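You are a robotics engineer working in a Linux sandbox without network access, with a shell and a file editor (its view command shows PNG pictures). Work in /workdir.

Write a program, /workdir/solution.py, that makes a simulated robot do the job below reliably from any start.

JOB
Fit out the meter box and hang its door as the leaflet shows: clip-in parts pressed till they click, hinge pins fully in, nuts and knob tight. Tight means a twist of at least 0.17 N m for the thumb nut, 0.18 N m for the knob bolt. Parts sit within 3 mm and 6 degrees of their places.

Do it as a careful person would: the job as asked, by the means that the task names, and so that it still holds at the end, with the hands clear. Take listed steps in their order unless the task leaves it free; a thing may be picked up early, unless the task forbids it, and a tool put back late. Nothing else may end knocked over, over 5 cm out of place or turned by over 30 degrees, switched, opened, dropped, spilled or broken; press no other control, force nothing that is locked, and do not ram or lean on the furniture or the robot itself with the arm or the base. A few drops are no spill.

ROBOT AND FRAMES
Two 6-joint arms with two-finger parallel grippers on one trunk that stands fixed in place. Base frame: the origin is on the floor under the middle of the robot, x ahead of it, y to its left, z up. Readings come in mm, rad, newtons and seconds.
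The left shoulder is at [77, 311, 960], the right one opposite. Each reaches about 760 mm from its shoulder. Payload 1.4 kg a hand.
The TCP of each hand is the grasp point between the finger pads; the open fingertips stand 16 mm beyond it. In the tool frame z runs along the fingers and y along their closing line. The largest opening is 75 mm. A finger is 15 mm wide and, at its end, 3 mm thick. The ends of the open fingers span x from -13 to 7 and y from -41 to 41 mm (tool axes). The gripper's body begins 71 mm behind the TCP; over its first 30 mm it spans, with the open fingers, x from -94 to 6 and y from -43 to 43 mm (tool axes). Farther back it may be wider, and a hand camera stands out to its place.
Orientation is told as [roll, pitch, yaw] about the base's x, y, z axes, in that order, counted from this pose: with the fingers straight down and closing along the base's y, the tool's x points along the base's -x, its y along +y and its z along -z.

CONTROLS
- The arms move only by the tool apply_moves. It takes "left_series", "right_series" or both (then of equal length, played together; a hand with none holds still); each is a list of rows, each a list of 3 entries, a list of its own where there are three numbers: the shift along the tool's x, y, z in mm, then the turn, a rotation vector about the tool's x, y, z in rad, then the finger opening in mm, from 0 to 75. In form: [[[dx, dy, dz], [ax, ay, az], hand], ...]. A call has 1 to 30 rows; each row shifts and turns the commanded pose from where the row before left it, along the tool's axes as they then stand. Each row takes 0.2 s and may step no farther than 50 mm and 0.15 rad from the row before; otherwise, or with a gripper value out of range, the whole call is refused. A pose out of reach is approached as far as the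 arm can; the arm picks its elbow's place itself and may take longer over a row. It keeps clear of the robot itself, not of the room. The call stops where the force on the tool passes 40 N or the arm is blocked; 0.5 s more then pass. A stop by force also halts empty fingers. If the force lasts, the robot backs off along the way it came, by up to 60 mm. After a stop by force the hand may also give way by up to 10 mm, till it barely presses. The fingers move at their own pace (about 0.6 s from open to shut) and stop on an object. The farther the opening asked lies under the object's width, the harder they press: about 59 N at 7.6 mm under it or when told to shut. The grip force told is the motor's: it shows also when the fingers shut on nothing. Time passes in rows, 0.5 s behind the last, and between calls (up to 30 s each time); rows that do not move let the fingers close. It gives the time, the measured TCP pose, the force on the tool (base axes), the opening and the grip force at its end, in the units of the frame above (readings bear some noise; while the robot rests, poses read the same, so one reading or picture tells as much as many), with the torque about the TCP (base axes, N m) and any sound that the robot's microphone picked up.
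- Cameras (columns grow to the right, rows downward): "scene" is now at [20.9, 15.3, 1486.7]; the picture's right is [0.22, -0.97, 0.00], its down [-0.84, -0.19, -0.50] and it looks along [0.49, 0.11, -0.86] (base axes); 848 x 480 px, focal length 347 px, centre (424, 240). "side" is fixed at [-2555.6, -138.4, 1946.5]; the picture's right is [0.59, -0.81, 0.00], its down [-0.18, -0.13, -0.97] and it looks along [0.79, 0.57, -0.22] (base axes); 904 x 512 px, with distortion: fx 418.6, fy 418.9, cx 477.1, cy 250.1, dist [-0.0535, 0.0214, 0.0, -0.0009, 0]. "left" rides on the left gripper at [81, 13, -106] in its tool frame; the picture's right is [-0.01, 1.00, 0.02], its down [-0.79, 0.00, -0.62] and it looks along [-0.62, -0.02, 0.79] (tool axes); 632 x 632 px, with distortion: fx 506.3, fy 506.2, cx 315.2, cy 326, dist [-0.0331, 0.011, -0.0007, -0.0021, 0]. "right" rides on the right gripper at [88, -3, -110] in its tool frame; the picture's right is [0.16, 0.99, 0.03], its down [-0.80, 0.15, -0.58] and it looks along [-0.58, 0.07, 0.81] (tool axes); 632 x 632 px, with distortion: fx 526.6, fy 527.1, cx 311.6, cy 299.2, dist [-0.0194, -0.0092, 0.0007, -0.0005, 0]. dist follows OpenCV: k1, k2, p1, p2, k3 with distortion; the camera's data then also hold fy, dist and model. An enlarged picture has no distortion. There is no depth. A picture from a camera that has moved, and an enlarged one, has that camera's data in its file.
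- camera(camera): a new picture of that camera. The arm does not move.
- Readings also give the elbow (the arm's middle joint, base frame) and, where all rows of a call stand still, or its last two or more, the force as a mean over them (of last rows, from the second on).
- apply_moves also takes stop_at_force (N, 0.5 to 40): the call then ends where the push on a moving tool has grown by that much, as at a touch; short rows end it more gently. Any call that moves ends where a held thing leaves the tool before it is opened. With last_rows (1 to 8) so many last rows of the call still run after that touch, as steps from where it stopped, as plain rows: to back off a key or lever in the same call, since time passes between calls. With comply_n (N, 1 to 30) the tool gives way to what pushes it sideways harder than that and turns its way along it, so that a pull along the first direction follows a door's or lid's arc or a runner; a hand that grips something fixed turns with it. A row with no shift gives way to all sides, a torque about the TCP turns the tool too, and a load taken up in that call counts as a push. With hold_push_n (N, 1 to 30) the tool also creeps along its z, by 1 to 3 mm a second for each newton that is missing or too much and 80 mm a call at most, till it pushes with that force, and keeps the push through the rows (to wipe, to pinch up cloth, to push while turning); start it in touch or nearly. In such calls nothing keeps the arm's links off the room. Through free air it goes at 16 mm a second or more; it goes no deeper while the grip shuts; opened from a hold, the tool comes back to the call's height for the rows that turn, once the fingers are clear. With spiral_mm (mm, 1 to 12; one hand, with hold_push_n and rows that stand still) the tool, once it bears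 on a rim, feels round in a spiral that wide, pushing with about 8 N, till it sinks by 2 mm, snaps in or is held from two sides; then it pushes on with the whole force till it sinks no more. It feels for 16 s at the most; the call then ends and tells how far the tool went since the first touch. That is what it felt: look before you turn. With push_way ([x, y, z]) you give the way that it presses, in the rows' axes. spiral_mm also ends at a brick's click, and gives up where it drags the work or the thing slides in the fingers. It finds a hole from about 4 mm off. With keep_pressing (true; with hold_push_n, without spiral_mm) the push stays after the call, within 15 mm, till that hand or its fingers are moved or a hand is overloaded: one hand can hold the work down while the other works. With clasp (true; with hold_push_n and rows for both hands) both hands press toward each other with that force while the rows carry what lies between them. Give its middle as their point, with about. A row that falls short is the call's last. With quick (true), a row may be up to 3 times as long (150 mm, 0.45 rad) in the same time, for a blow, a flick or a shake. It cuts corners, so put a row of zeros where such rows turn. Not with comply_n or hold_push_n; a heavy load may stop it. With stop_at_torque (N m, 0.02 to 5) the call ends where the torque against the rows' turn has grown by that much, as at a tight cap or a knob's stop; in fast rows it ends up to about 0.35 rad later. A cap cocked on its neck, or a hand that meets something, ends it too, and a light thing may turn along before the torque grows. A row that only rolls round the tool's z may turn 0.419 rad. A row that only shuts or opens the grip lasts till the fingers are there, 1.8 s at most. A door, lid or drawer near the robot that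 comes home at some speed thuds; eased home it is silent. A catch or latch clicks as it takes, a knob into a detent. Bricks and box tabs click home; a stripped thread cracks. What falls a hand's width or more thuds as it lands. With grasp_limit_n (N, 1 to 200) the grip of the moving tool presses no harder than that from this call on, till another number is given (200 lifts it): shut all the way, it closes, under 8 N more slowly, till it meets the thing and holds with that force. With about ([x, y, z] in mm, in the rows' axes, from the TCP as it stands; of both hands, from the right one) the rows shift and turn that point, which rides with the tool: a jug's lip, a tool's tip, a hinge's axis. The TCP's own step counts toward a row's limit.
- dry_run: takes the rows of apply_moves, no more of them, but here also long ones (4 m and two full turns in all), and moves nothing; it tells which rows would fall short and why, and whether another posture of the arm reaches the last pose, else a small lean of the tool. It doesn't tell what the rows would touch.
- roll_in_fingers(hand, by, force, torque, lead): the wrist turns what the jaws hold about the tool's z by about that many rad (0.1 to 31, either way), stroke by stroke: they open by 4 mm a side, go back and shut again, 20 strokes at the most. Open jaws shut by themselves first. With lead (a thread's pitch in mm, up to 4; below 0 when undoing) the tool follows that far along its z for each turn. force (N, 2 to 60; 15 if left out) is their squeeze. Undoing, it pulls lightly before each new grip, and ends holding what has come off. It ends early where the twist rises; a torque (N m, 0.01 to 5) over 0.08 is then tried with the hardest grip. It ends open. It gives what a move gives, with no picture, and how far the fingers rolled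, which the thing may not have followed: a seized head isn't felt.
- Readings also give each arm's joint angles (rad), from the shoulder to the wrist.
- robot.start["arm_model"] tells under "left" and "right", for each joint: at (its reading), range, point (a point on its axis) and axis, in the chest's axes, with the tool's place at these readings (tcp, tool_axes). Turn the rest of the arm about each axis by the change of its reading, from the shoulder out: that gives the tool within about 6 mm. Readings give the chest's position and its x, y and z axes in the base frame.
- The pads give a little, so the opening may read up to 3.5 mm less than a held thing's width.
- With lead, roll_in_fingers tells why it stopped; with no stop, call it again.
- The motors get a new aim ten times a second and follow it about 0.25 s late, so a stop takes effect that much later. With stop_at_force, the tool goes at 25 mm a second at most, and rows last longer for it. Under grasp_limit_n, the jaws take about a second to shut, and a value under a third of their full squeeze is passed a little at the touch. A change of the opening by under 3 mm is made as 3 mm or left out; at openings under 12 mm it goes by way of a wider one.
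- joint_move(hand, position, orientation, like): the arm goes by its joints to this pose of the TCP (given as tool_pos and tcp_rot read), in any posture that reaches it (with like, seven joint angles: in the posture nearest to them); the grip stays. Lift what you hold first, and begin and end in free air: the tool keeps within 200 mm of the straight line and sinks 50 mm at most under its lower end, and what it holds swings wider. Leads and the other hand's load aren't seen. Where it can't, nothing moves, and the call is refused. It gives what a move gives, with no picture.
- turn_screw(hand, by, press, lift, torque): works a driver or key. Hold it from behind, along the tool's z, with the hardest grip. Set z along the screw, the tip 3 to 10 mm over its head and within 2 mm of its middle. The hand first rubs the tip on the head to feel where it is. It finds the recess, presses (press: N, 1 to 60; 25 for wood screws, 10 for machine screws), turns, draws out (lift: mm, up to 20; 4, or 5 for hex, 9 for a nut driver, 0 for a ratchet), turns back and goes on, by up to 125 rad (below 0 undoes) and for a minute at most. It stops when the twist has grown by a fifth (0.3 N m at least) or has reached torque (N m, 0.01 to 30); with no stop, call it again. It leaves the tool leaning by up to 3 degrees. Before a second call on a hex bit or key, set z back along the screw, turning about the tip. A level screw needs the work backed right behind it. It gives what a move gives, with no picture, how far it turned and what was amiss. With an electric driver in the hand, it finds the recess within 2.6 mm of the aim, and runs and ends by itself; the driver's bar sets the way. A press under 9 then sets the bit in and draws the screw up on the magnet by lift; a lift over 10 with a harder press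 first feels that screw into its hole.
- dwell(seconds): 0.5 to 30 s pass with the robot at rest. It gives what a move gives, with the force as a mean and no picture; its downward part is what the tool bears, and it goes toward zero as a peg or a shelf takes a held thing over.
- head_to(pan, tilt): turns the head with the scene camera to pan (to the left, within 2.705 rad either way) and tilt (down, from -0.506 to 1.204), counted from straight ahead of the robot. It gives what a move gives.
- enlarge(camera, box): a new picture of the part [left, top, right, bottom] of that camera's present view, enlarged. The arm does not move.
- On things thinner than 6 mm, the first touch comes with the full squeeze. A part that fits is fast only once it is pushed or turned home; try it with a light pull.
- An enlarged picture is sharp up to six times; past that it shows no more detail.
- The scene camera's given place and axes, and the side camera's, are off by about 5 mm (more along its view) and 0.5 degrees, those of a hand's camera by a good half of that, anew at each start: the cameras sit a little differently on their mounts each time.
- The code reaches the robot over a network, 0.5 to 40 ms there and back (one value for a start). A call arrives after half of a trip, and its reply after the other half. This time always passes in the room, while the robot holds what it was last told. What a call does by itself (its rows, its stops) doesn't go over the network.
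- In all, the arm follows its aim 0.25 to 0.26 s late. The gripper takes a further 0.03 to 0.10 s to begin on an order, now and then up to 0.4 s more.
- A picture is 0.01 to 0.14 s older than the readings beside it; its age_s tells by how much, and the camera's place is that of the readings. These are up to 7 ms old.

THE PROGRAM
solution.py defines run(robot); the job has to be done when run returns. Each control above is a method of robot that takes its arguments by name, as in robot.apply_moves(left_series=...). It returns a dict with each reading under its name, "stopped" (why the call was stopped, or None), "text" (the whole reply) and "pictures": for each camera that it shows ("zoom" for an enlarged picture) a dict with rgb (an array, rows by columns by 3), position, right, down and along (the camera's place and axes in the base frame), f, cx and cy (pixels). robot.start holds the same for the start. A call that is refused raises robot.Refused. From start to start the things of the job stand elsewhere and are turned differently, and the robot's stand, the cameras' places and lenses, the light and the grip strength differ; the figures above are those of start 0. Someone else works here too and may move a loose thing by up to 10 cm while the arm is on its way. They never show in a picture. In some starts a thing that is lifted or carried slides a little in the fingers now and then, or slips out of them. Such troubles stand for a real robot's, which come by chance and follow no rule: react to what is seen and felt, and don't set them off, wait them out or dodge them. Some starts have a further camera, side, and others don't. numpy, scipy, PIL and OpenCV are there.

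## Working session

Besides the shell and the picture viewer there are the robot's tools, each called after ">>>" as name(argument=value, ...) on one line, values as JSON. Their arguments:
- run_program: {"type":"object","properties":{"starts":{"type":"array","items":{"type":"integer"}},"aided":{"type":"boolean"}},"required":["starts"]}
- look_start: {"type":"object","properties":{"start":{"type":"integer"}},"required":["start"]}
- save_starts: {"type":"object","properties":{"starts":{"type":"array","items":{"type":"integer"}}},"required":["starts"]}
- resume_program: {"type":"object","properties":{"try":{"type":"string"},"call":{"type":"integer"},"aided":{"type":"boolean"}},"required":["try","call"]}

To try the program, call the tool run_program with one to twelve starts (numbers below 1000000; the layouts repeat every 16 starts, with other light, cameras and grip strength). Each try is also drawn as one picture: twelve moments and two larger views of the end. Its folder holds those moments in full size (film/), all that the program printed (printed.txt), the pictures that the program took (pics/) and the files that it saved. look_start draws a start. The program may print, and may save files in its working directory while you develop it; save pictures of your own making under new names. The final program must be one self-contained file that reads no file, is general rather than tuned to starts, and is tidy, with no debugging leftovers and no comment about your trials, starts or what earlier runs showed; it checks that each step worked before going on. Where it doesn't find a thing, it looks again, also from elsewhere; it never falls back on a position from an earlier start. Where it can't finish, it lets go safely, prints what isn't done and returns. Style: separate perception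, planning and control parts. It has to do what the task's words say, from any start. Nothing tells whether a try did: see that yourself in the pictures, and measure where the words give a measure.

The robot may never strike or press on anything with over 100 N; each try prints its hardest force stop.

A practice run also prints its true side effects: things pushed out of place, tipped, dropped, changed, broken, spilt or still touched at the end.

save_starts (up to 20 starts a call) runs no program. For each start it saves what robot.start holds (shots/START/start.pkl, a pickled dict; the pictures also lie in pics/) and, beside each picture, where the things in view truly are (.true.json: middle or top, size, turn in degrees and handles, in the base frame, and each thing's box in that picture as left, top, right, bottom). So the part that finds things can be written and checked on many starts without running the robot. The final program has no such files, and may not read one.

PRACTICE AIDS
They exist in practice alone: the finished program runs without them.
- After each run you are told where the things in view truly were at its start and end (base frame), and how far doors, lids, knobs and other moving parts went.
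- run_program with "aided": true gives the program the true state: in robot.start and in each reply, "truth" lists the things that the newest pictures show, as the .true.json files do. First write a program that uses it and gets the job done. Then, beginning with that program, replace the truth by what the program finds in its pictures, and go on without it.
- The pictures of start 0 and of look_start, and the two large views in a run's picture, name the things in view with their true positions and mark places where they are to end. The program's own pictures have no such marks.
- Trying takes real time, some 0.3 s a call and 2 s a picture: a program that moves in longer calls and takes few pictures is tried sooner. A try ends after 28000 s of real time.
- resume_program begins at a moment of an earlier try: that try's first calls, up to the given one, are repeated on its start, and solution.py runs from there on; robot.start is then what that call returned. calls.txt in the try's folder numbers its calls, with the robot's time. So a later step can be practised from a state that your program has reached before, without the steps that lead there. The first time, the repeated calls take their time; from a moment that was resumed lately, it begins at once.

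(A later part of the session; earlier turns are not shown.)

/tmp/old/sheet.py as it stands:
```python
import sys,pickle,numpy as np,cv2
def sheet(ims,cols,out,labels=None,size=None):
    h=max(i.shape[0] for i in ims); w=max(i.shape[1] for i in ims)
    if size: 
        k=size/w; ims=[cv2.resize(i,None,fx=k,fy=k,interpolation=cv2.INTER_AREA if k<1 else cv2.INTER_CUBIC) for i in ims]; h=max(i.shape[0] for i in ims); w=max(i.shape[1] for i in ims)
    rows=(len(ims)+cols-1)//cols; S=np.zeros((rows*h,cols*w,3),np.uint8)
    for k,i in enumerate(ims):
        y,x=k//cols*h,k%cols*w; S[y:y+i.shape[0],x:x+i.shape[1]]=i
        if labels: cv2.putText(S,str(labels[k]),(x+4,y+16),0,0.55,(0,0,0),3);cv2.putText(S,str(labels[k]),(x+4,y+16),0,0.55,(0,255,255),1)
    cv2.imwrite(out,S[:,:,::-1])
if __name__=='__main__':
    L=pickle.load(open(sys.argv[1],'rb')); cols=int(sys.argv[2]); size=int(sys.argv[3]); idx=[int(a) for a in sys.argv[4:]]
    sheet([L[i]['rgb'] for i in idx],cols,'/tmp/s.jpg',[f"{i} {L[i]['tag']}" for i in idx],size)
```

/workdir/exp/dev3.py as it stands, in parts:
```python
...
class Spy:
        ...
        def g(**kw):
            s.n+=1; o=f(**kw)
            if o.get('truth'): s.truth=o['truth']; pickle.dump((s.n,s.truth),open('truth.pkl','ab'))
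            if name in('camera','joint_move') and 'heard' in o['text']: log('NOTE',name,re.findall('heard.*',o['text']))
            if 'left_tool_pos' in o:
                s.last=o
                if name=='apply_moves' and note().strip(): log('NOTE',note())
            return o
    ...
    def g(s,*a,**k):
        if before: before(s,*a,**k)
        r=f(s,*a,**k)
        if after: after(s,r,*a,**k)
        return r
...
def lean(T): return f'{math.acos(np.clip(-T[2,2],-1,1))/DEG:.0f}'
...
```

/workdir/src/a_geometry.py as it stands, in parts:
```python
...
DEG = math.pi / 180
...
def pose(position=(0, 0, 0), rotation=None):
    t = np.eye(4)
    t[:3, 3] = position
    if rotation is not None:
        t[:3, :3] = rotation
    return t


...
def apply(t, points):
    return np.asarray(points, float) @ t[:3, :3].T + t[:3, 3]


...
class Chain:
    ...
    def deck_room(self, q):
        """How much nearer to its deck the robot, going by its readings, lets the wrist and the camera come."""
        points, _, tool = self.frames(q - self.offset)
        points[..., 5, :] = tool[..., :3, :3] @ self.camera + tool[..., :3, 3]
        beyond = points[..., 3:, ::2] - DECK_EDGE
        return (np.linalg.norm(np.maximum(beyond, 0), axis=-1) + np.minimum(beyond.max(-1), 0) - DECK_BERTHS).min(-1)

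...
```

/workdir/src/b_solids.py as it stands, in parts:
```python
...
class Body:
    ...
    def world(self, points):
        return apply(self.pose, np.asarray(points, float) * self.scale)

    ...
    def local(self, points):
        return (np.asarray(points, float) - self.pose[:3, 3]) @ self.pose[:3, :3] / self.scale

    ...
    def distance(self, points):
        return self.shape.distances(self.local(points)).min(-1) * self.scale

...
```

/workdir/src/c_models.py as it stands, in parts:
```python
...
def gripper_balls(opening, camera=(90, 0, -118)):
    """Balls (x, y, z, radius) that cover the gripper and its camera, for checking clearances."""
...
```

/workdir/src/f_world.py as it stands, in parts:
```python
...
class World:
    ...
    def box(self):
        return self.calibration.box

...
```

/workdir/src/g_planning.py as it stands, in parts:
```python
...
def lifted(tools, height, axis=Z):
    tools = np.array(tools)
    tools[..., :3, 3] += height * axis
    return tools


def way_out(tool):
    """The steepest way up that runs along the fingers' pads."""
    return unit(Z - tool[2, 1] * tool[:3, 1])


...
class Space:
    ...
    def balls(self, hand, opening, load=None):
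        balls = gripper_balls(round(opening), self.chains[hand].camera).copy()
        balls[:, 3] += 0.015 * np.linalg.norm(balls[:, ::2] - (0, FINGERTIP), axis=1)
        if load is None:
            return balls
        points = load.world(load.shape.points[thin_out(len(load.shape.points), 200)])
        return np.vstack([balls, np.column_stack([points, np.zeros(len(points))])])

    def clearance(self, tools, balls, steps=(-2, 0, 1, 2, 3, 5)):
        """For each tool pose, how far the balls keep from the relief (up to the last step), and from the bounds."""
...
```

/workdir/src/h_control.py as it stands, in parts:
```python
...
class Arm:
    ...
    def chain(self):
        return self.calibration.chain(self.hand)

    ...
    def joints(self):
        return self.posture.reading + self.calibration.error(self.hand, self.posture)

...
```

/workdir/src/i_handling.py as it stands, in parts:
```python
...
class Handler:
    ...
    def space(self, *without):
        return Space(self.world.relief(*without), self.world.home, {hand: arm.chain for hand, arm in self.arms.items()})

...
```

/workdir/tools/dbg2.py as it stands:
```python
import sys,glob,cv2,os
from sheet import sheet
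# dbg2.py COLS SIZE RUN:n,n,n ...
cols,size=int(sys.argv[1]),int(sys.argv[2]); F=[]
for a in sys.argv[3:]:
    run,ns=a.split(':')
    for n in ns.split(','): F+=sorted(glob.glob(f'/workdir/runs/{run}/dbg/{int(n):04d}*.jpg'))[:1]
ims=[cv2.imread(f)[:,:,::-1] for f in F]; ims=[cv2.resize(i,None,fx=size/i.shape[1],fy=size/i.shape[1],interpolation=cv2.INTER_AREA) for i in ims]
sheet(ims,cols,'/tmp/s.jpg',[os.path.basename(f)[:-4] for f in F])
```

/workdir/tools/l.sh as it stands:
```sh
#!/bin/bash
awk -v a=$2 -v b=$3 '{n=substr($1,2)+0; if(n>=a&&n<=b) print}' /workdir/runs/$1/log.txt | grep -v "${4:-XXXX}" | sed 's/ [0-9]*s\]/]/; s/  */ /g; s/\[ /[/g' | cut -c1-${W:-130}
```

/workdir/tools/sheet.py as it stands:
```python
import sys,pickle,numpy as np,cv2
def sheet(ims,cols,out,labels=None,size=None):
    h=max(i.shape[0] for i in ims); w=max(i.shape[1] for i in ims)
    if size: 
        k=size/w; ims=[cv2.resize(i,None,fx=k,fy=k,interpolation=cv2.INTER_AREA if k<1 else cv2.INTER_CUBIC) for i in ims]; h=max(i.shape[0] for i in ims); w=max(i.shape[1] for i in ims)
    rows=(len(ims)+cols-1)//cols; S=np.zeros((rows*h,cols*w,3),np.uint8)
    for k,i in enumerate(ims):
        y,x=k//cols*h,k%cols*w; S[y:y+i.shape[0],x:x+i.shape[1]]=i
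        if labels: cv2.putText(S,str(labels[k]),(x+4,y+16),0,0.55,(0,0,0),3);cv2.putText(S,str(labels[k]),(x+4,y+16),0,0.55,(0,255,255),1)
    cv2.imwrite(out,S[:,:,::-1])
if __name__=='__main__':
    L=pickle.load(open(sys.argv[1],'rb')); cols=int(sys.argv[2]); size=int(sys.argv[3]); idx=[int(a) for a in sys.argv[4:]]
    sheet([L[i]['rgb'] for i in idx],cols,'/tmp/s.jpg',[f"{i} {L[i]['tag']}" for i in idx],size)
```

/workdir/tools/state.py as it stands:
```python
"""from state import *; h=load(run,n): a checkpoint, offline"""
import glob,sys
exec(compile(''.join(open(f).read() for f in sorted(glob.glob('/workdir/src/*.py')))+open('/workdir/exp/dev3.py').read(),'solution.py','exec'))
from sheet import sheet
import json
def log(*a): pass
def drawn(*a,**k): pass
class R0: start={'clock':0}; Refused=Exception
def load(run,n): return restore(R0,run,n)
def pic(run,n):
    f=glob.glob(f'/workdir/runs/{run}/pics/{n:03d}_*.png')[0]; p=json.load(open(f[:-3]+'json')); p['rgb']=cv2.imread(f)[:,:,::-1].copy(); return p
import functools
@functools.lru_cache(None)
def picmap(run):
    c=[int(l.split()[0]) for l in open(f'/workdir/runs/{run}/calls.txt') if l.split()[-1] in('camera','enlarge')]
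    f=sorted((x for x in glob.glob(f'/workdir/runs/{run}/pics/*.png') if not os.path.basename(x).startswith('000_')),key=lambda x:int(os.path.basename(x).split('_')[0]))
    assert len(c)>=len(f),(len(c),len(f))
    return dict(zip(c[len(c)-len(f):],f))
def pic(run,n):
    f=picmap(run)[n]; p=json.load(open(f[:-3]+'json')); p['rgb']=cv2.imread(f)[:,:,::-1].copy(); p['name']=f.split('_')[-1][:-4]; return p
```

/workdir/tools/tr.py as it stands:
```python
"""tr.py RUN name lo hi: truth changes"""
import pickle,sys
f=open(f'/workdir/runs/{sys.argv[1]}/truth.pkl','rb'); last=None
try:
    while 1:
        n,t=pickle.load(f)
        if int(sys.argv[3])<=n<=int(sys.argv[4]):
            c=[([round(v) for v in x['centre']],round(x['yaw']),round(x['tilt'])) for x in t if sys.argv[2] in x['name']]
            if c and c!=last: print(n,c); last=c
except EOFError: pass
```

View /tmp/s.jpg

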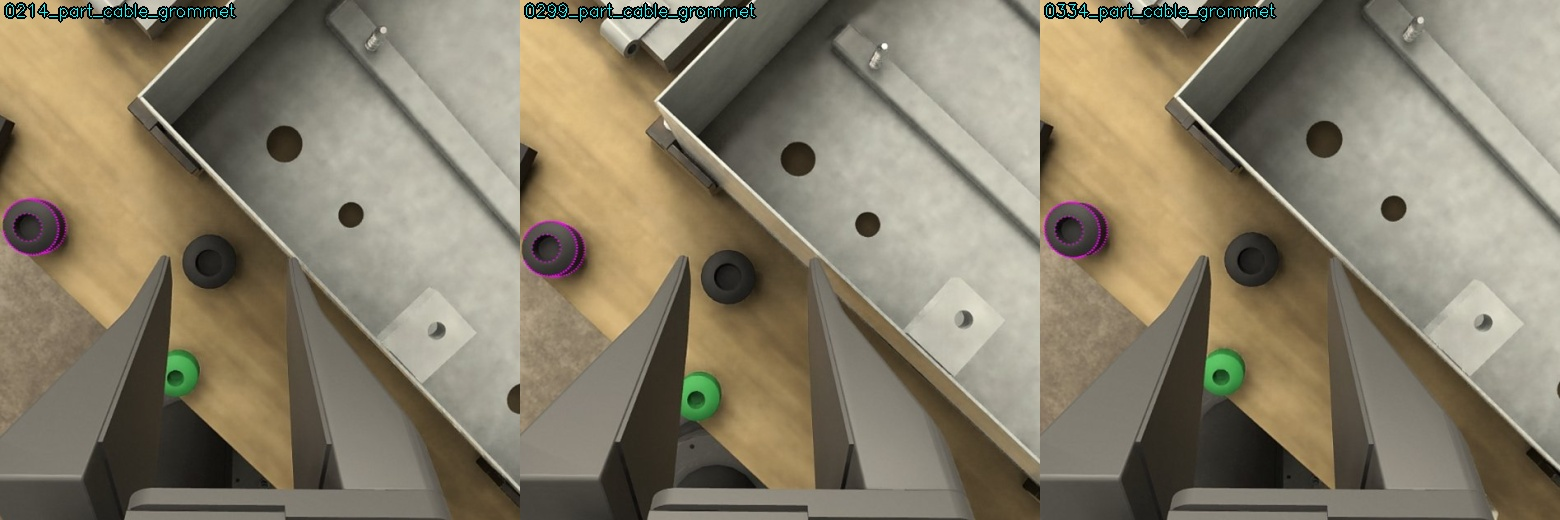

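```bash
cd /workdir/tools; cat > t_tmp.py <<'E'
from state import *
for n in (216,301,336):
    h=load('059_start77',n); part,g=h.latest_pick; arm=h.arms['left']; tool=part.body.pose@g.tool; sp=h.space(part); up=way_out(tool); box=h.world.box
    print(n,'open',arm.opening,'up',up@box.pose[:3,:3],'lean',lean(tool),'part',box.local(part.body.middle),'stop at',(arm.tool-tool)[:3,3]@box.pose[:3,:3],'joints',(arm.joints/DEG).round(),'deck',arm.chain.deck_room(arm.joints[None]))
    b=sp.balls('left',arm.opening)
    print(sp.clearance(np.array([lifted(tool,k,up) for k in range(0,30,4)]+[arm.tool]),b,(-4,-2,0,1,2,3,5,8,12)).T)
    b=gripper_balls(round(arm.opening),arm.chain.camera); d=box.distance(apply(arm.tool,b[:,:3]))-b[:,3]; i=d.argmin(); print(d[i],b[i],box.local(apply(arm.tool,b[i,:3])))
E
OMP_NUM_THREADS=1 python3 t_tmp.py; cat ../src/h_control.py; grep -n "def gripper_balls" -B22 -A22 ../src/c_models.py
```

```text
216 open 40.50759404266822 up [0. 0. 1.] lean 22 part [ -73.22 -130.97   -3.12] stop at [ 0.81  4.92 55.73] joints [-38.  15. 136.  24. -28. 101.] deck [110.62]
[[ 3.    4.75  5.    5.    5.    5.    5.    5.    0.53]
 [65.86 65.88 65.89 65.91 65.92 65.93 65.95 65.96 66.57]]
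1.292367482090063 [ 6.   23.05 16.5   0.  ] [ -60.52 -103.36   60.53]
301 open 40.50759404266822 up [0. 0. 1.] lean 29 part [ -73.41 -131.36   -3.04] stop at [ 0.59  4.93 53.88] joints [-43.  19. 139.  17. -38.  99.] deck [78.86]
[[ 3.    5.    5.    5.    5.    5.    5.    5.    1.  ]
 [48.93 48.94 48.96 48.97 48.99 49.   49.02 49.03 43.86]]
2.125509840173298 [ 6.   23.05 16.5   0.  ] [ -60.12 -104.23   60.21]
336 open 40.50759404266822 up [0.01 0.01 1.  ] lean 21 part [ -73.74 -131.16   -2.91] stop at [ 0.47  3.8  55.97] joints [-38.  14. 137.  24. -28. 103.] deck [111.14]
[[ 3.    4.9   5.    5.    5.    5.    5.    5.    2.  ]
 [65.59 65.61 65.64 65.66 65.69 65.71 65.74 65.76 65.62]]
3.055543193527928 [ 6.   23.05 16.5   0.  ] [ -60.72 -105.2    60.54]


# ======================================================================================
# Control, part 1: moving the soft arms.  Each joint acts as a spring with friction, so the
# commanded pose is set ahead of the wanted one by what friction, load and push will take.
# ======================================================================================

Waypoint = collections.namedtuple("Waypoint", "joints torques")


def eased(count):
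    """Shares of a way, one for each row, that start and end gently."""
    t = np.arange(1, count + 1) / count
    return t - 0.85 * np.sin(2 * math.pi * t) / (2 * math.pi)


def hitch(reply):
    """Why a call was stopped or fell short, if it did."""
    return reply["stopped"] or next((line for line in reply["text"].splitlines() if "out of reach" in line), None)


class Arm:
    def __init__(self, robot, hand, calibration):
        self.robot, self.hand, self.calibration = robot, hand, calibration
        self.command, self.calls, self.clicked = None, 0, False
        self.note(robot.start)
        self.opening = min(self.width, 75.0)
        self.target, self.torques = self.joints, np.zeros(6)
        self.part, self.load, self.pinched, self.weight, self.grip = None, None, None, 0.0, 0.0

    def note(self, reply):
        """Takes this arm's readings from a reply; after a stop the commanded pose is no longer known."""
        read = pose_from_reading(reply[self.hand + "_tool_pos"], reply[self.hand + "_tcp_rot"])
        self.calls += 1
        if self.command is None or hitch(reply):
            self.command, self.calls = read, math.inf
        self.note_pose(read)
        self.width, self.twist = reply[self.hand + "_gripper_width"], reply[self.hand + "_wrist_torque"][2]
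        self.angles = list(reply[self.hand + "_joint angles"])
        self.listen(reply)

    def listen(self, reply):
        """A clip-in part snaps as it goes home, and pops if it comes out again."""
        for sound in re.findall(r"\b(?:snap|pop)\b", " ".join(re.findall("heard.*", reply["text"]))):
            self.clicked = sound == "snap"

    def note_pose(self, read):
        reading, aim = AS_READ[self.hand].solve([read, self.command])[0]
        self.posture = Posture(reading, aim - reading)

    @property
    def chain(self):
        return self.calibration.chain(self.hand)

    @property
    def joints(self):
        return self.posture.reading + self.calibration.error(self.hand, self.posture)

    @property
    def tool(self):
        return self.chain.forward(self.joints)

    @property
    def held(self):
        return self.load.at(self.tool @ self.load.pose)

    def take(self, part, place):
        """Notes that a part now rides in the fingers, at a pose in the tool's frame."""
        self.weight, self.grip, self.clicked = part.kind.weight * part.body.scale ** 3, self.width, False
        self.part, self.load, part.body = part, part.body.at(place), None
        self.pinched = apply(inverse(place), PAD_MIDDLE)

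    def drop(self):
        self.part.trace, self.part.hunch, self.part.elusive = self.held, None, True
        part, self.part, self.load, self.weight = self.part, None, None, 0.0
        self.target, self.torques = self.joints, np.zeros(6)
        return part

    def get_in_step(self, only_if_lost=False):
        """Sets the commanded pose anew, in free air, if it is lost or its reckoning may have drifted."""
        if self.calls == math.inf or self.calls > 12 and not only_if_lost:
            with contextlib.suppress(self.robot.Refused):
                reply = self.robot.joint_move(hand=self.hand, position=self.command[:3, 3].tolist(),
                                              orientation=angles_of(self.command), like=self.angles)
                self.calls = 0
                self.note(reply)
            self.target, self.torques = self.joints, np.zeros(6)

    def burden(self, joints):
        """The torques that it takes to bear the load."""
        return self.chain.torques(joints, self.weight * Z, self.load.middle) if self.part else 0.0

    def rows(self, waypoints):
        """The rows of apply_moves that lead through the waypoints."""
        rows, chain, reached = [], AS_READ[self.hand], self.joints
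        heading = np.clip(self.posture.lead / friction(reached), -1, 1)
        error, last = reached - self.posture.reading, chain.solve(self.command)[0]
        for joints, torques in waypoints:
            moving = np.abs(joints - reached) > 0.05 * DEG
            heading, reached = np.where(moving, np.sign(joints - reached), heading), np.where(moving, joints, reached)
            lead = heading * friction(joints) + (torques + self.burden(joints)) / STIFFNESS
            error = self.calibration.error(self.hand, Posture(joints - error, lead))
            aim = np.clip(joints - error + lead, JOINT_LOW + 0.02, JOINT_HIGH - 0.02)
            aim[2] = max(aim[2], FOREARM_BEND + LEAST_BEND)
            distance, angle = gap(self.command, chain.forward(aim))
            count = 1 + int(max(distance / 46, angle / 0.138))
            for step in range(1, count + 1):
                change = inverse(self.command) @ chain.forward(last + (aim - last) * step / count)
                shift, turn = change[:3, 3].round(1), rotvec(change).round(3)
                rows.append([shift.tolist(), turn.tolist(), self.opening])
                self.command = self.command @ pose(shift, rot(turn))
            last, self.target, self.torques = aim, joints, torques
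        return rows

    def waypoint(self, tool, force=(0, 0, 0), at=None):
        """The tool at a pose, exerting a force at a point (else at the TCP)."""
        joints, margin = self.chain.solve(tool)
        if margin < 0:
            raise Trouble("a pose is out of reach")
        return Waypoint(joints, self.chain.torques(joints, force, 0 * Z if at is None else apply(inverse(tool), at)))

    def line(self, goal, *push, speed=40.0, start=None):
        """Waypoints straight to a tool pose, building up a push on the way (see `waypoint`)."""
        start, end = start or Waypoint(self.target, self.torques), self.waypoint(goal, *push)
        first = self.chain.forward(start.joints)
        distance, angle = gap(first, goal)
        strain = np.abs((end.torques - start.torques) / STIFFNESS).max()
        shares = eased(min(2 + int(max(distance, 150 * angle, 200 * strain) / (0.2 * speed)), 26))
        joints = self.chain.solve([blend(first, goal, share) for share in shares])[0]
        return [Waypoint(q, start.torques + share * (end.torques - start.torques)) for q, share in zip(joints, shares)]

    def arc(self, tool, about, angle, force=(0, 0, 0)):
        """Waypoints that turn the tool about an upright axis, exerting a force there."""
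        shares = eased(2 + int(abs(angle) / 0.2))
        return [self.waypoint(turned(tool, share * angle * Z, about), force, about) for share in shares]

    def follow(self, path):
        drive({self: path + path[-1:]})

    def glide(self, goal, *push, **options):
        self.follow(self.line(goal, *push, **options))

    def home_in(self, goal, tolerance, back=Z):
        """Goes to a pose. Each landing scatters, so one that is off is made anew from a little way back."""
        aim = goal
        self.glide(aim, speed=25)
        for attempt in range(5):
            miss = (self.tool - goal)[:3, 3]
            if norm(miss) > tolerance * (1 + 0.15 * attempt):
                aim = shifted(aim, -miss.clip(-4, 4) / (attempt + 1.7))
                path = self.line(shifted(aim, 9 * back))
                self.follow(path + self.line(aim, speed=15, start=path[-1]))

    def fly(self, corners):
        """Goes through joint postures at a steady pace."""
        lengths = np.cumsum([0] + [sweep(b - a) + 1e-6 for a, b in zip(corners, corners[1:])])
        marks = np.union1d(lengths[1:], lengths[-1] * eased(3 + int(lengths[-1] / (25 if self.weight > 1 else 36))))
        path = np.column_stack([np.interp(marks, lengths, column) for column in np.transpose(corners)])
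        self.calibration.wander(self.hand, lengths[-1])
        drive({self: [Waypoint(joints, np.zeros(6)) for joints in path]})

    def rise(self, height):
        self.fly([self.target, self.chain.reach_for(lifted(self.tool, height))])

    def set_fingers(self, opening):
        self.opening = float(np.clip(opening, 0, 75))
        reply = self.robot.apply_moves(**{self.hand + "_series": self.rest(2)})
        self.note(reply)
        self.get_in_step(only_if_lost=True)
        if reply["stopped"]:
            raise Trouble(reply["stopped"])

    def rest(self, count):
        return [[[0, 0, 0], [0, 0, 0], self.opening]] * count


def drive(paths):
    """Takes one arm, or both together, through waypoints."""
    series, robot = {arm: arm.rows(path) for arm, path in paths.items()}, next(iter(paths)).robot
    count = max(len(rows) for rows in series.values())
    series = {arm.hand + "_series": rows + arm.rest(count - len(rows)) for arm, rows in series.items()}
    for first in range(0, count, 30):
        reply = robot.apply_moves(**{name: rows[first:first + 30] for name, rows in series.items()})
        for arm in paths:
            arm.note(reply)
            if hitch(reply):
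                arm.target, arm.torques = arm.joints, np.zeros(6)
        if hitch(reply):
            raise Trouble(hitch(reply))
202-    (15.0, -6.2, -0.2, 2.55), (-11.5, -29.8, 0.7, 7.3), (-37.0, -54.3, 2.75, 17.9),
203-    (-51.0, -94.0, 4.0, 23.0), (-65.0, -94.0, 4.0, 24.0))
204-
205-
206-def finger_rings(opening, side):
207-    return [rectangle((back, FINGER_FRONT), (side * (opening / 2 + inner), side * (opening / 2 + outer)), z)
208-            for z, back, inner, outer in FINGER_SECTIONS]
209-
210-
211-@functools.lru_cache(maxsize=64)
212-def gripper_shape(opening):
213-    """What the gripper hides from a camera, and the outline of its fingers."""
214-    items = [block((-88, 7), 120, (-85, -64), "dark", weight=0), drum(29, (-200, -85), "dark", (-44, 0), 8, weight=0)]
215-    for side in (-1, 1):
216-        rings = finger_rings(opening, side)
217-        items += [Piece(rings[k + 1], rings[k], "dark", weight=float(k < 2)) for k in range(4)]
218-    shape = Shape(items, 1.5)
219-    shape.smooth[:] = True
220-    return shape
221-
222-
223-@functools.lru_cache(maxsize=256)
224:def gripper_balls(opening, camera=(90, 0, -118)):
225-    """Balls (x, y, z, radius) that cover the gripper and its camera, for checking clearances."""
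226-    balls = []
227-    for side in (-1, 1):
228-        rings = finger_rings(opening, side)
229-        rings[0][:, 2] = FINGERTIP
230-        for k, (step, radius) in enumerate(((3.5, 0.0), (6.5, 1.0), (12.0, 3.0), (16.0, 4.0))):
231-            for share in np.arange(0, 1, step / (rings[k][0, 2] - rings[k + 1][0, 2])):
232-                ring = rings[k] + share * (rings[k + 1] - rings[k])
233-                for a, b in zip(ring, np.roll(ring, -1, 0)):
234-                    count = math.ceil(norm(b - a) / (2 * step))
235-                    balls += [(*(a + (b - a) * i / count), radius) for i in range(count)]
236-    balls += [(x, y, -75, 13) for x in (-80, -60, -40, -20, -2) for y in (-33, -11, 11, 33)]
237-    balls += [(-44, 0, z, 33) for z in (-100, -125, -150, -175)] + [(-78, 0, -95, 22), (*camera, 17)]
238-    balls += [(*(np.array([-15, 0, camera[2]]) * (1 - t) + np.array(camera) * t), 8) for t in np.arange(0.1, 1, 0.1)]
239-    return np.array(balls, float)
```

```bash
cd /workdir && W=150 tools/l.sh 059_start51 940 1030 'recheck\|jig' | head -50; W=150 tools/l.sh 059_start91 55 100 'recheck\|jig\|find' | head -20; grep -n "CARRIER" -A8 src/c_models.py | head -40; cd tools; python3 tr.py 059_start51 'fuse carrier' 940 1030 | head -12; OMP_NUM_THREADS=1 python3 dbg2.py 3 520 059_start51:947,988 059_start91:60
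```

```text
[940] sight 0.78 n18 [0. -0.5 1.2] [-0.1 0.1 0.1]
[940] part fuse carrier 0.63 n208 [-2.5 -3.2 -0.4] [2.1 -1.4 0. ]
[946] home [-1.3 0.1 -0.2]
[947] sight 0.80 n17 [0.1 -0.2 0.5] [-0. 0. 0.]
[947] part fuse carrier 0.48 n210 [0.3 0.7 -0.1] [-1.3 1.2 -0.3]
[948] TROUBLE the fingers shut to 38.0 mm on the 28.2 mm of the fuse carrier
[948] run:2825 <lambda>:2918 persist:2593 carry_out:2635 fit:2658 fetch:2648 bring:2464 pick:2313 
[948] SAVED 2241s real 93s cpu
[978] survey missing []
[981] sight 0.78 n18 [-1. -0.1 1. ] [-0. 0.1 -0. ]
[981] part fuse carrier 0.61 n207 [-2.1 -0.4 -0.2] [1.3 -1.3 0.8]
[985] home [1.4 -0.2 0.9]
[986] sight 0.80 n18 [-0. -0.1 0.1] [-0. 0. -0.]
[986] part fuse carrier 0.52 n207 [-2.2 0.3 -0.1] [-0.1 0.2 2.5]
[987] home [1.3 -0. -0.4]
[988] sight 0.77 n17 [-0. -0.4 0.7] [-0.1 0. 0. ]
[988] part fuse carrier 0.47 n207 [0.9 1. -0.2] [-1.6 1.4 0.4]
[989] TROUBLE the fingers shut to 38.0 mm on the 28.2 mm of the fuse carrier
[989] run:2825 <lambda>:2918 persist:2593 carry_out:2635 fit:2658 fetch:2648 bring:2464 pick:2313 
[989] SAVED 2284s real 98s cpu
[1019] survey missing []
[1022] sight 0.78 n17 [-0.7 -0.1 0.7] [-0. 0.1 0. ]
[1022] part fuse carrier 0.65 n207 [-1.1 -1.2 -0.1] [1.7 -1.4 -0.2]
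[1026] home [-0.3 -0.9 -1.5]
[1027] sight 0.75 n16 [-0.2 0. -0.1] [-0. 0.1 -0. ]
[1027] part fuse carrier 0.59 n207 [-0.9 -0.7 -0. ] [-0.3 -0. 0. ]
[1030] load 0.61 n126 [-0.5 -0.6 -2. ] [6.5 -5.2 -0.1] w 38.9 near 0.58
[1030] pick fuse carrier left 39.5 reads 38.9 lean 43 grip 55.9 tip [-1.5 -0. 6.6] plan [0. -0. 7.5]
[59] home [-1.7 -2.4 -0.9]
[60] sight 0.77 n17 [-0.4 -0.1 0.1] [-0.1 0.1 -0. ]
[60] part fuse carrier 0.48 n208 [-0.5 -2.7 -0.5] [-0.4 0.1 -0.2]
[61] TROUBLE the fingers shut to 38.5 mm on the 28.3 mm of the fuse carrier
[61] run:2823 draw_near:2618 <lambda>:2918 persist:2593 secure:2632 put_on_board:2504 bring:2464 pick:2313 
[61] SAVED 247s real 39s cpu
[78] survey missing []
[81] sight 0.69 n30 [-1.4 -0.1 0.5] [-0.1 0.2 0.2]
[81] part fuse carrier 0.59 n210 [-0.1 -0.5 -0.1] [0.9 -3.7 1.4]
[81] part fuse carrier 0.53 n46 [-0.3 0.4 -0.4] [-1.3 -0.8 2.5]
[85] home [0. 0.2 -0.7]
[86] sight 0.83 n24 [0.4 0.3 -0.4] [-0. 0.1 -0. ]
[86] part fuse carrier 0.30 n146 [-4.1 -2.2 0.2] [2.5 3.7 18.8]
[89] load 0.34 n154 [-0.6 -1.2 0.2] [8.3 -0.8 6.8] w 28.1 near 0.36
[89] pick fuse carrier left 28.3 reads 28.1 lean 55 grip 51.4 tip [-0.1 -0.4 21.7] plan [0. -0. 22.6]
[91] sight 0.70 n50 [-0.5 0.7 -0.8] [-0. -0. -0.1]
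[91] load 0.66 n84 [0.4 0.2 -4. ] [-1.1 1.8 1.1] w 28.1 near 0.44
[91] off [3.5 -3.7 24. ] [-2.4 -0.9 1. ] lean 35
[96] sight 0.74 n51 [0.1 0.9 -0.1] [-0.1 -0.1 0.2]
[96] part fuse carrier 0.60 n211 [-5.8 -1.2 0.3] [0.1 0.6 -1.9]
175:CARRIER = Kind("fuse carrier", carrier_items(), "white", UP + ON_X + DOWN + ON_Y, 2,
176-               [sides(X, 11, 27, (18, 30)), sides(Y, 30, 9, (18, 30)), sides(Y, 42, 13, (0, 16)),
177-                sides(X, 14, 40, (0, 16)), ends(31, 8, 25)])
178-LINK = Kind("neutral link", link_items(), "brass", UP + ON_Y + DOWN, 2,
179-            [sides(Y, 11.2, 39, (8.2, 19)), sides(X, 39.8, 11, (8.2, 19)), sides(X, 44, 8, (0, 8.2)),
180-             ends(19.1, 39, 11)], 0.4)
181-SWITCH = Kind("main switch", switch_items(), "white", UP + ON_X + ON_Y, 2,
182-              [sides(X, 17.9, 28, (15, 33)), sides(Y, 54, 17, (8, 23.9)), sides(Y, 28, 17, (23.9, 33))], 0.5)
183-METER = Kind("electric meter", meter_items(), "black", UP + ON_X + [ON_X[0].T], 1,
940 [([549, 84, 788], -98, 3), ([276, -239, 753], 73, 90), ([545, 54, 788], -98, 3)]
942 [([549, 84, 788], -98, 3), ([276, -239, 753], 78, 90), ([545, 54, 788], -98, 3)]
943 [([549, 84, 788], -98, 3), ([276, -239, 753], 77, 90), ([545, 54, 788], -98, 3)]
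944 [([549, 84, 788], -98, 3), ([276, -239, 753], 76, 90), ([545, 54, 788], -98, 3)]
945 [([549, 84, 788], -98, 3), ([276, -239, 753], 171, 90), ([545, 54, 788], -98, 3)]
946 [([549, 84, 788], -98, 3), ([276, -239, 753], 165, 90), ([545, 54, 788], -98, 3)]
948 [([549, 84, 788], -98, 3), ([275, -239, 753], 70, 90), ([545, 54, 788], -98, 3)]
949 [([549, 84, 788], -98, 3), ([275, -239, 753], 164, 90), ([545, 54, 788], -98, 3)]
983 [([549, 84, 788], -98, 3), ([275, -239, 753], 168, 90), ([545, 54, 788], -98, 3)]
984 [([549, 84, 788], -98, 3), ([274, -237, 753], 85, 90), ([545, 54, 788], -98, 3)]
987 [([549, 84, 788], -98, 3), ([274, -237, 753], 164, 90), ([545, 54, 788], -98, 3)]
989 [([549, 84, 788], -98, 3), ([273, -238, 753], -138, 90), ([545, 54, 788], -98, 3)]
```

View /tmp/s.jpg

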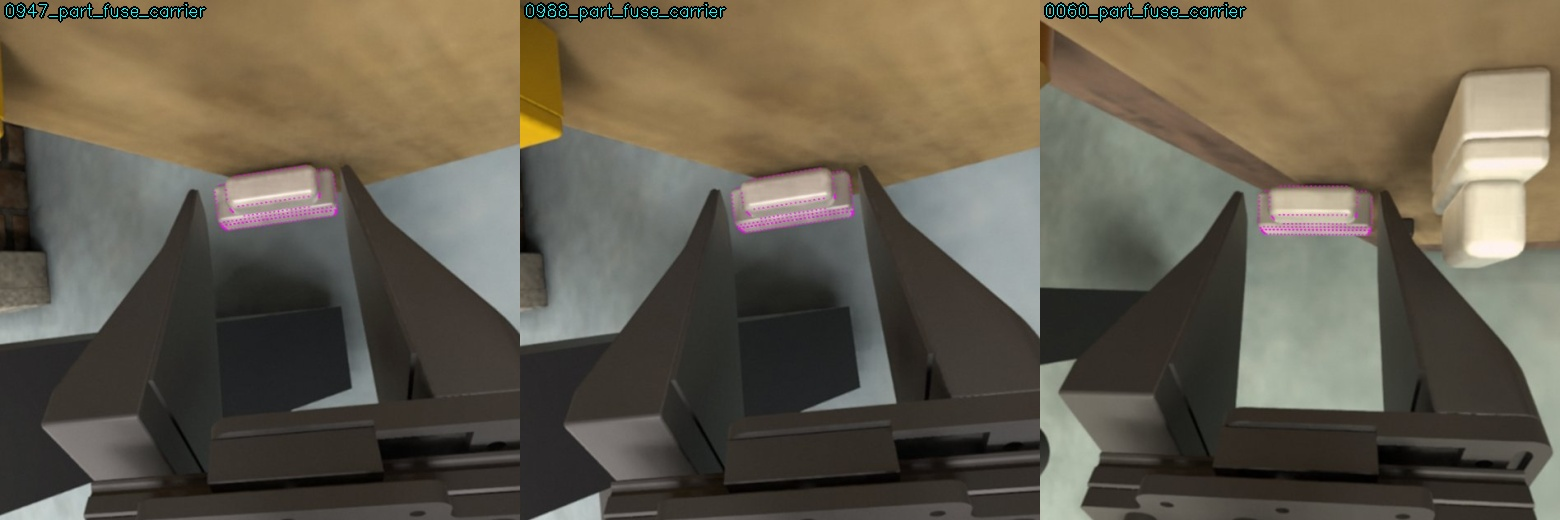

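```bash
cd /workdir && W=130 tools/l.sh 059_start60 955 1085 'recheck\|jig\|sight\|off ' | head -75; cd tools; python3 tr.py 059_start60 'terminal cover' 965 1100 | awk 'NR%4==1' | head -22;  OMP_NUM_THREADS=1 python3 dbg2.py 3 520 059_start60:972,976,1000
```

```text
[957] part terminal cover 0.75 n143 [-0.7 0.5 -0.2] [-0.1 -0.2 -0.2]
[963] part terminal cover 0.71 n156 [-0.8 -1.3 0.4] [0. 0.3 0. ]
[966] home [-1.5 1. -0.3]
[967] part terminal cover 0.72 n156 [-0.4 -0.3 0. ] [-0.1 0.1 -0.2]
[970] load 0.73 n126 [-0.6 -0.1 0.4] [-0.3 -0.1 0.2] w 44.4 near 0.73
[970] pick terminal cover left 45.1 reads 44.4 lean 29 grip 51.1 tip [-0.1 -0.8 5.7] plan [0. -1. 6.6]
[972] load 0.66 n126 [-0.1 0. -0.1] [-0. -1. 0.1] w 44.4 near 0.67
[974] load 0.64 n127 [-0.9 -0.2 0.7] [1.1 -7.7 -0.2] w 44.4 near 0.66
[976] load 0.76 n126 [0.1 -0. -0. ] [-0. -0.1 -0. ] w 44.4 near 0.76
[976] misfit 24.9 [-1.3 -5.3]
[978] load 0.75 n126 [0. -0. -0.] [0. -0. 0.] w 44.4 near 0.74
[980] load 0.74 n126 [0. 0. -0.] [-0. 0.1 0. ] w 44.4 near 0.74
[980] misfit 25.0 [-1.2 -5.5]
[982] load 0.77 n126 [0.1 0. -0. ] [-0. -0. -0.] w 44.4 near 0.76
[984] load 0.69 n126 [-0.5 -0. 0.5] [0.7 -2.9 0.3] w 44.4 near 0.75
[984] misfit 24.9 [-1.3 -5.8]
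[986] load 0.74 n126 [0.1 0. -0. ] [-0. -0. -0.] w 44.4 near 0.74
[988] load 0.72 n126 [-0.3 -0. 0.3] [0.6 -1.9 0.3] w 44.4 near 0.73
[988] misfit 25.3 [-1.1 -5.8]
[990] load 0.67 n126 [-0. 0. 0.] [-0. 0.1 -0. ] w 44.4 near 0.67
[992] load 0.67 n126 [-0. -0. 0.] [0.1 -0.2 0. ] w 44.4 near 0.67
[992] misfit 24.9 [-0.8 -4.2]
[994] load 0.64 n126 [-0.9 -0.2 0.7] [0.9 -5.2 -0.1] w 44.4 near 0.68
[996] load 0.65 n126 [-1. -0.2 0.8] [0.9 -4.5 -0. ] w 44.4 near 0.68
[996] misfit 24.9 [-0.8 -4.5]
[998] load 0.71 n126 [-0.1 -0. 0.1] [0. 0. 0.1] w 44.4 near 0.70
[1000] load 0.74 n126 [-0.1 -0. 0.1] [0.1 -0. 0.1] w 44.4 near 0.73
[1000] misfit 25.3 [-0.8 -4.6]
[1002] load 0.66 n126 [-0. -0. -0.] [-0.1 0.3 0. ] w 44.4 near 0.66
[1004] load 0.64 n126 [-0.9 -0.1 0.7] [0.9 -5.2 -0.1] w 44.4 near 0.67
[1004] misfit 24.8 [-0.5 -4.1]
[1006] load 0.67 n126 [-0.1 -0. 0. ] [-0. 0.1 0. ] w 44.4 near 0.68
[1008] load 0.64 n126 [-1. -0.1 0.8] [0.9 -5.6 -0.1] w 44.4 near 0.66
[1008] misfit 24.9 [-0.4 -3.7]
[1010] load 0.65 n126 [-0. -0. 0.] [-0. 0.1 -0. ] w 44.4 near 0.66
[1012] load 0.66 n126 [-0.1 -0. 0.1] [0.1 -0.2 0. ] w 44.4 near 0.67
[1012] misfit 24.8 [1. -3.5]
[1014] load 0.63 n126 [-0. 0. 0.] [-0. 0.1 -0. ] w 44.4 near 0.64
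[1016] load 0.64 n126 [-0.9 -0.2 0.8] [0.9 -5.5 -0.1] w 44.4 near 0.65
[1016] misfit 24.8 [0.4 -3.7]
[1018] load 0.66 n127 [-0.8 -0.2 0.6] [1.6 -10.3 -0.2] w 44.4 near 0.66
[1020] load 0.64 n126 [0. 0. -0.] [0. 0. 0.] w 44.4 near 0.64
[1020] misfit 24.7 [0.5 -2.1]
[1022] load 0.72 n126 [0. -0. -0.] [-0. -0.1 0. ] w 44.4 near 0.73
[1024] load 0.67 n126 [-0.7 -0.2 0.5] [1.4 -10.9 -0.4] w 44.4 near 0.67
[1024] misfit 24.6 [-1.7 -1.8]
[1026] load 0.66 n126 [-0.9 -0.2 0.6] [1.4 -10.5 -0.3] w 44.4 near 0.68
[1028] load 0.65 n126 [-0.7 -0.2 0.5] [1.4 -9.3 -0.2] w 44.4 near 0.63
[1028] misfit 24.8 [-1.6 -2.2]
[1028] TROUBLE the terminal cover does not enter its seat
[1028] <module>:75 run:2922 run:2825 <lambda>:2918 persist:2593 carry_out:2635 fit:2665 clip_in:2717 offers:2705 
[1028] SAVED 2434s real 112s cpu
[1055] survey missing []
[1057] part terminal cover 0.67 n156 [-0.5 -0.4 0.2] [-0.7 0.5 -0.3]
[1061] home [0.9 -1.8 0.6]
[1062] part terminal cover 0.65 n156 [-0.2 -0.3 0.1] [-0.1 0. 0. ]
[1065] load 0.78 n127 [-0.1 -0.6 0.1] [-0. -0.1 0.3] w 44.2 near 0.75
[1065] pick terminal cover left 45.1 reads 44.2 lean 21 grip 50.7 tip [-0.1 2. 7.8] plan [0. 0. 8.3]
[1067] load 0.79 n127 [-0.1 0.1 -0.3] [-0. -0.9 0.1] w 44.2 near 0.79
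[1069] load 0.80 n127 [-0.4 -0. 0.3] [0.5 -1.5 0.2] w 44.2 near 0.74
[1071] load 0.87 n127 [-0.2 -0. 0.1] [-0. 0.7 0.1] w 44.2 near 0.85
[1071] misfit 10.4 [-0.4 3.1]
[1073] load 0.85 n127 [-0.1 -0. 0.1] [-0. 0.3 0. ] w 44.2 near 0.83
[1075] load 0.85 n127 [0.1 -0. -0. ] [-0. 0.1 -0. ] w 44.2 near 0.85
[1075] misfit 1.2 [0.5 0.5]
[1076] push 10 [0.5 1.5 1.6] [1.6, -1.5, 13.0]
[1077] NOTE heard: snap
[1077] push 16 [0.2 -0.2 0.7] [-0.6, -1.4, 19.9]
[1078] push 6 [-0.8 0.4 -0.3] [-3.5, 1.3, 6.5]
[1081] CHECKPOINT terminal cover 2517s real 115s cpu
[1084] part case door 0.73 n389 [0.9 0.5 -0.1] [0.1 0.2 0. ]
965 [([458, -7, 766], 120, 0)]
973 [([467, 206, 820], 98, 1)]
991 [([468, 206, 820], 98, 1)]
1009 [([466, 207, 820], 98, 1)]
1017 [([465, 207, 820], 98, 1)]
1030 [([467, 206, 856], 98, 1)]
1063 [([327, 387, 766], 180, 0)]
1070 [([461, 205, 805], 98, 2)]
```

View /tmp/s.jpg

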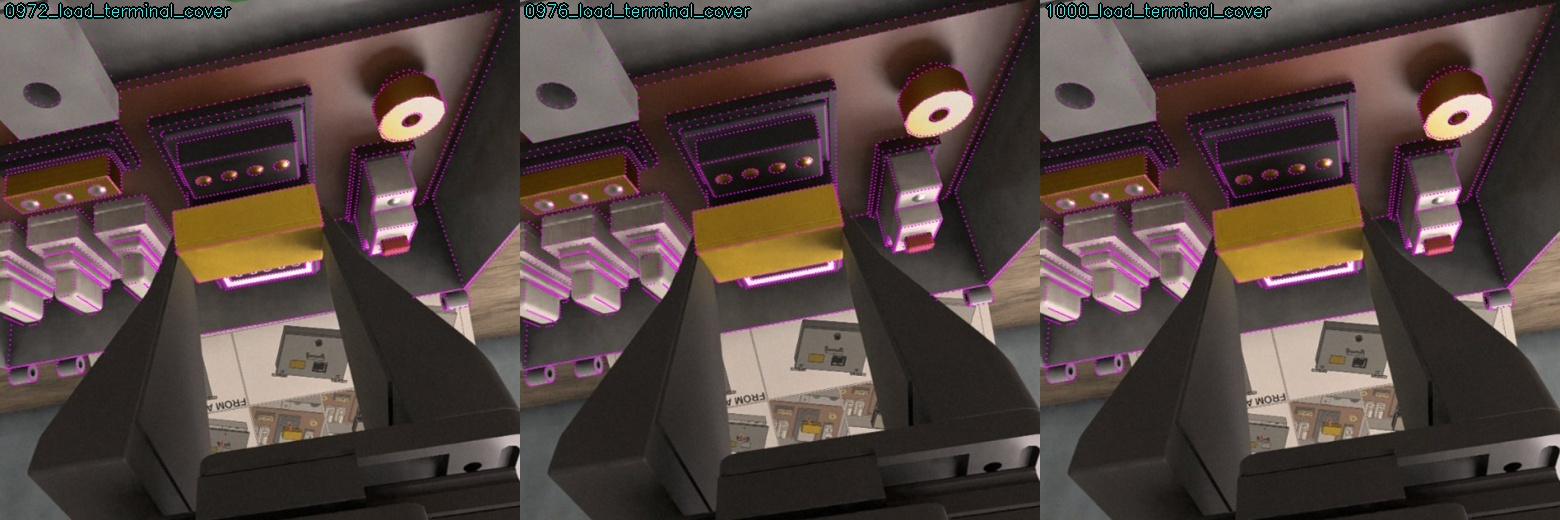

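```bash
cd /workdir && W=130 tools/l.sh 059_start60 1170 1400 'recheck\|jig\|sight\|off \|home\|load\|part ' | awk '/pick knob/{p=1} p' | head -60; cd tools; python3 tr.py 059_start60 'knob bolt' 1280 1380 | tail -12;  OMP_NUM_THREADS=1 python3 dbg2.py 3 520 059_start60:1317
```

```text
[1201] pick knob bolt left 26.9 reads 26.9 lean 1 grip 50.2 tip [-0.7 0. 16.5] plan [0. 0. 17.6]
[1207] misfit 4.8 [0.3 1.1]
[1214] depth knob bolt True 0.70 n136 [0.7 -0.7 1.1] [0. 0. 1.4]
[1217] twist 0.04 by -90 26.9 0 [-0.4 0.8 0.2 0.1 0.1 0.4]
[1218] twist 0.03 by -90 26.7 1 [-0.5 -0.6 0.6 -0.2 0.1 0.6]
[1227] twist 0.05 by -90 26.7 0 [-0.5 1.2 -0.2 -0.1 -0. 0.6]
[1228] twist 0.06 by -90 26.7 0 [-0.6 -0.5 0.4 -0.4 0.7 0.7]
[1236] twist 0.05 by -90 26.9 1 [-0.5 1.1 -0.1 0.2 -0.1 0.7]
[1237] twist 0.04 by -90 26.7 1 [-0.5 -0.5 0.4 -0.1 0.1 0.4]
[1244] twist -0.01 by -90 26.7 0 [-0.4 1.5 -0.4 0.2 -0.1 0.9]
[1245] twist 0.03 by -90 26.7 1 [-0.5 -0.5 0.9 -0.7 0.2 0.6]
[1253] twist 0.06 by -90 26.7 1 [-0.5 1.2 -0. 0.2 -0.1 0.3]
[1254] twist 0.06 by -90 26.7 1 [-0.3 -0.5 0.7 -0.4 0.3 0.9]
[1261] twist 0.05 by -90 26.9 0 [-0.4 1.2 -0. 0.2 0.1 0.7]
[1262] twist 0.06 by -90 26.9 1 [-0.4 -0.3 0.4 -0.2 0.2 0.5]
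[1270] twist 0.05 by -90 26.9 0 [-0.4 1.2 -0.1 0.1 -0.1 0.6]
[1271] twist 0.04 by -90 26.9 1 [-0.4 -0.4 0.4 -0.2 0.3 0.4]
[1278] twist -0.01 by -90 26.7 1 [-0.4 0.8 0.1 -0.1 -0. 0.6]
[1279] twist 0.06 by -90 26.7 0 [-0.3 -0.8 0.6 -0.2 0.4 0.9]
[1287] twist 0.05 by -90 26.9 1 [-0.5 1.1 -0.2 0.2 -0.2 0.6]
[1288] twist 0.06 by -90 26.9 1 [-0.4 -0.5 0.4 -0.2 0.2 0.5]
[1297] twist 0.02 by -45 26.9 0 [-0.4 1.2 -0.2 0.5 -0.1 0.7]
[1298] twist 0.04 by -45 26.9 1 [-0.4 1.3 -0.4 0.6 -0.7 0.7]
[1299] twist 0.09 by -45 26.9 1 [-0.3 -0.7 0.7 -0.3 0.2 0.9]
[1300] twist 0.06 by -45 26.9 1 [-0.2 -0.6 0.6 -0.2 -0.6 0.7]
[1308] twist 0.17 by -45 26.9 0 [-0.5 1.4 -0.4 0.3 -0.2 2. ]
[1309] twist 0.26 by -15 26.9 0 [-0.5 1.3 -0.2 0. -1.1 2.1]
[1313] twist 0.44 by -15 26.9 1 [-0.7 1.7 -0.7 0.6 -0.9 3.4]
[1317] depth knob bolt True 0.28 n120 [-0.1 -0.6 1.4] [0. 0. -11.1]
[1317] TROUBLE the knob bolt stands out of its seat
[1317] _run_code:88 <module>:75 run:2922 run:2825 <lambda>:2918 persist:2593 carry_out:2637 tighten:2814 inspect:2774 
[1317] SAVED 3138s real 130s cpu
[1339] survey missing []
[1341] depth knob bolt True 0.55 n136 [0.6 -1.1 -0.2] [0. 0.1 20. ]
[1345] twist 0.90 by -90 26.7 0 [-1. 1.5 -0.3 -0.2 0. 5.9]
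[1349] depth knob bolt True 0.67 n136 [0.7 0.2 -0.9] [0. 0.1 8.8]
[1349] CHECKPOINT knob bolt 3174s real 132s cpu
[1364] misfit 1.0 [-1. 0.]
[1365] push 10 [0.4 -0.6 1.6] [1.2, -1.5, 13.8]
[1366] push 16 [0.7 -0.5 1.6] [-0.7, -0.6, 17.6]
[1367] NOTE heard: snap
[1367] push 22 [-0.3 -0.3 -0.2] [1.5, -0.9, 24.0]
[1368] push 6 [1.1 -1.6 -0.2] [-3.3, -0.2, 5.2]
[1371] SAVED 3222s real 134s cpu
[1393] survey missing []
[1400] shove [73. 60.] 0.19 F [3.9 2.1] st [0. 0.] mv [0. -1. 2.] [5. -5. -3.] f [2. 21. -21.] [0. 6. -3.] [([475.0, 179.0, 834.0]
```

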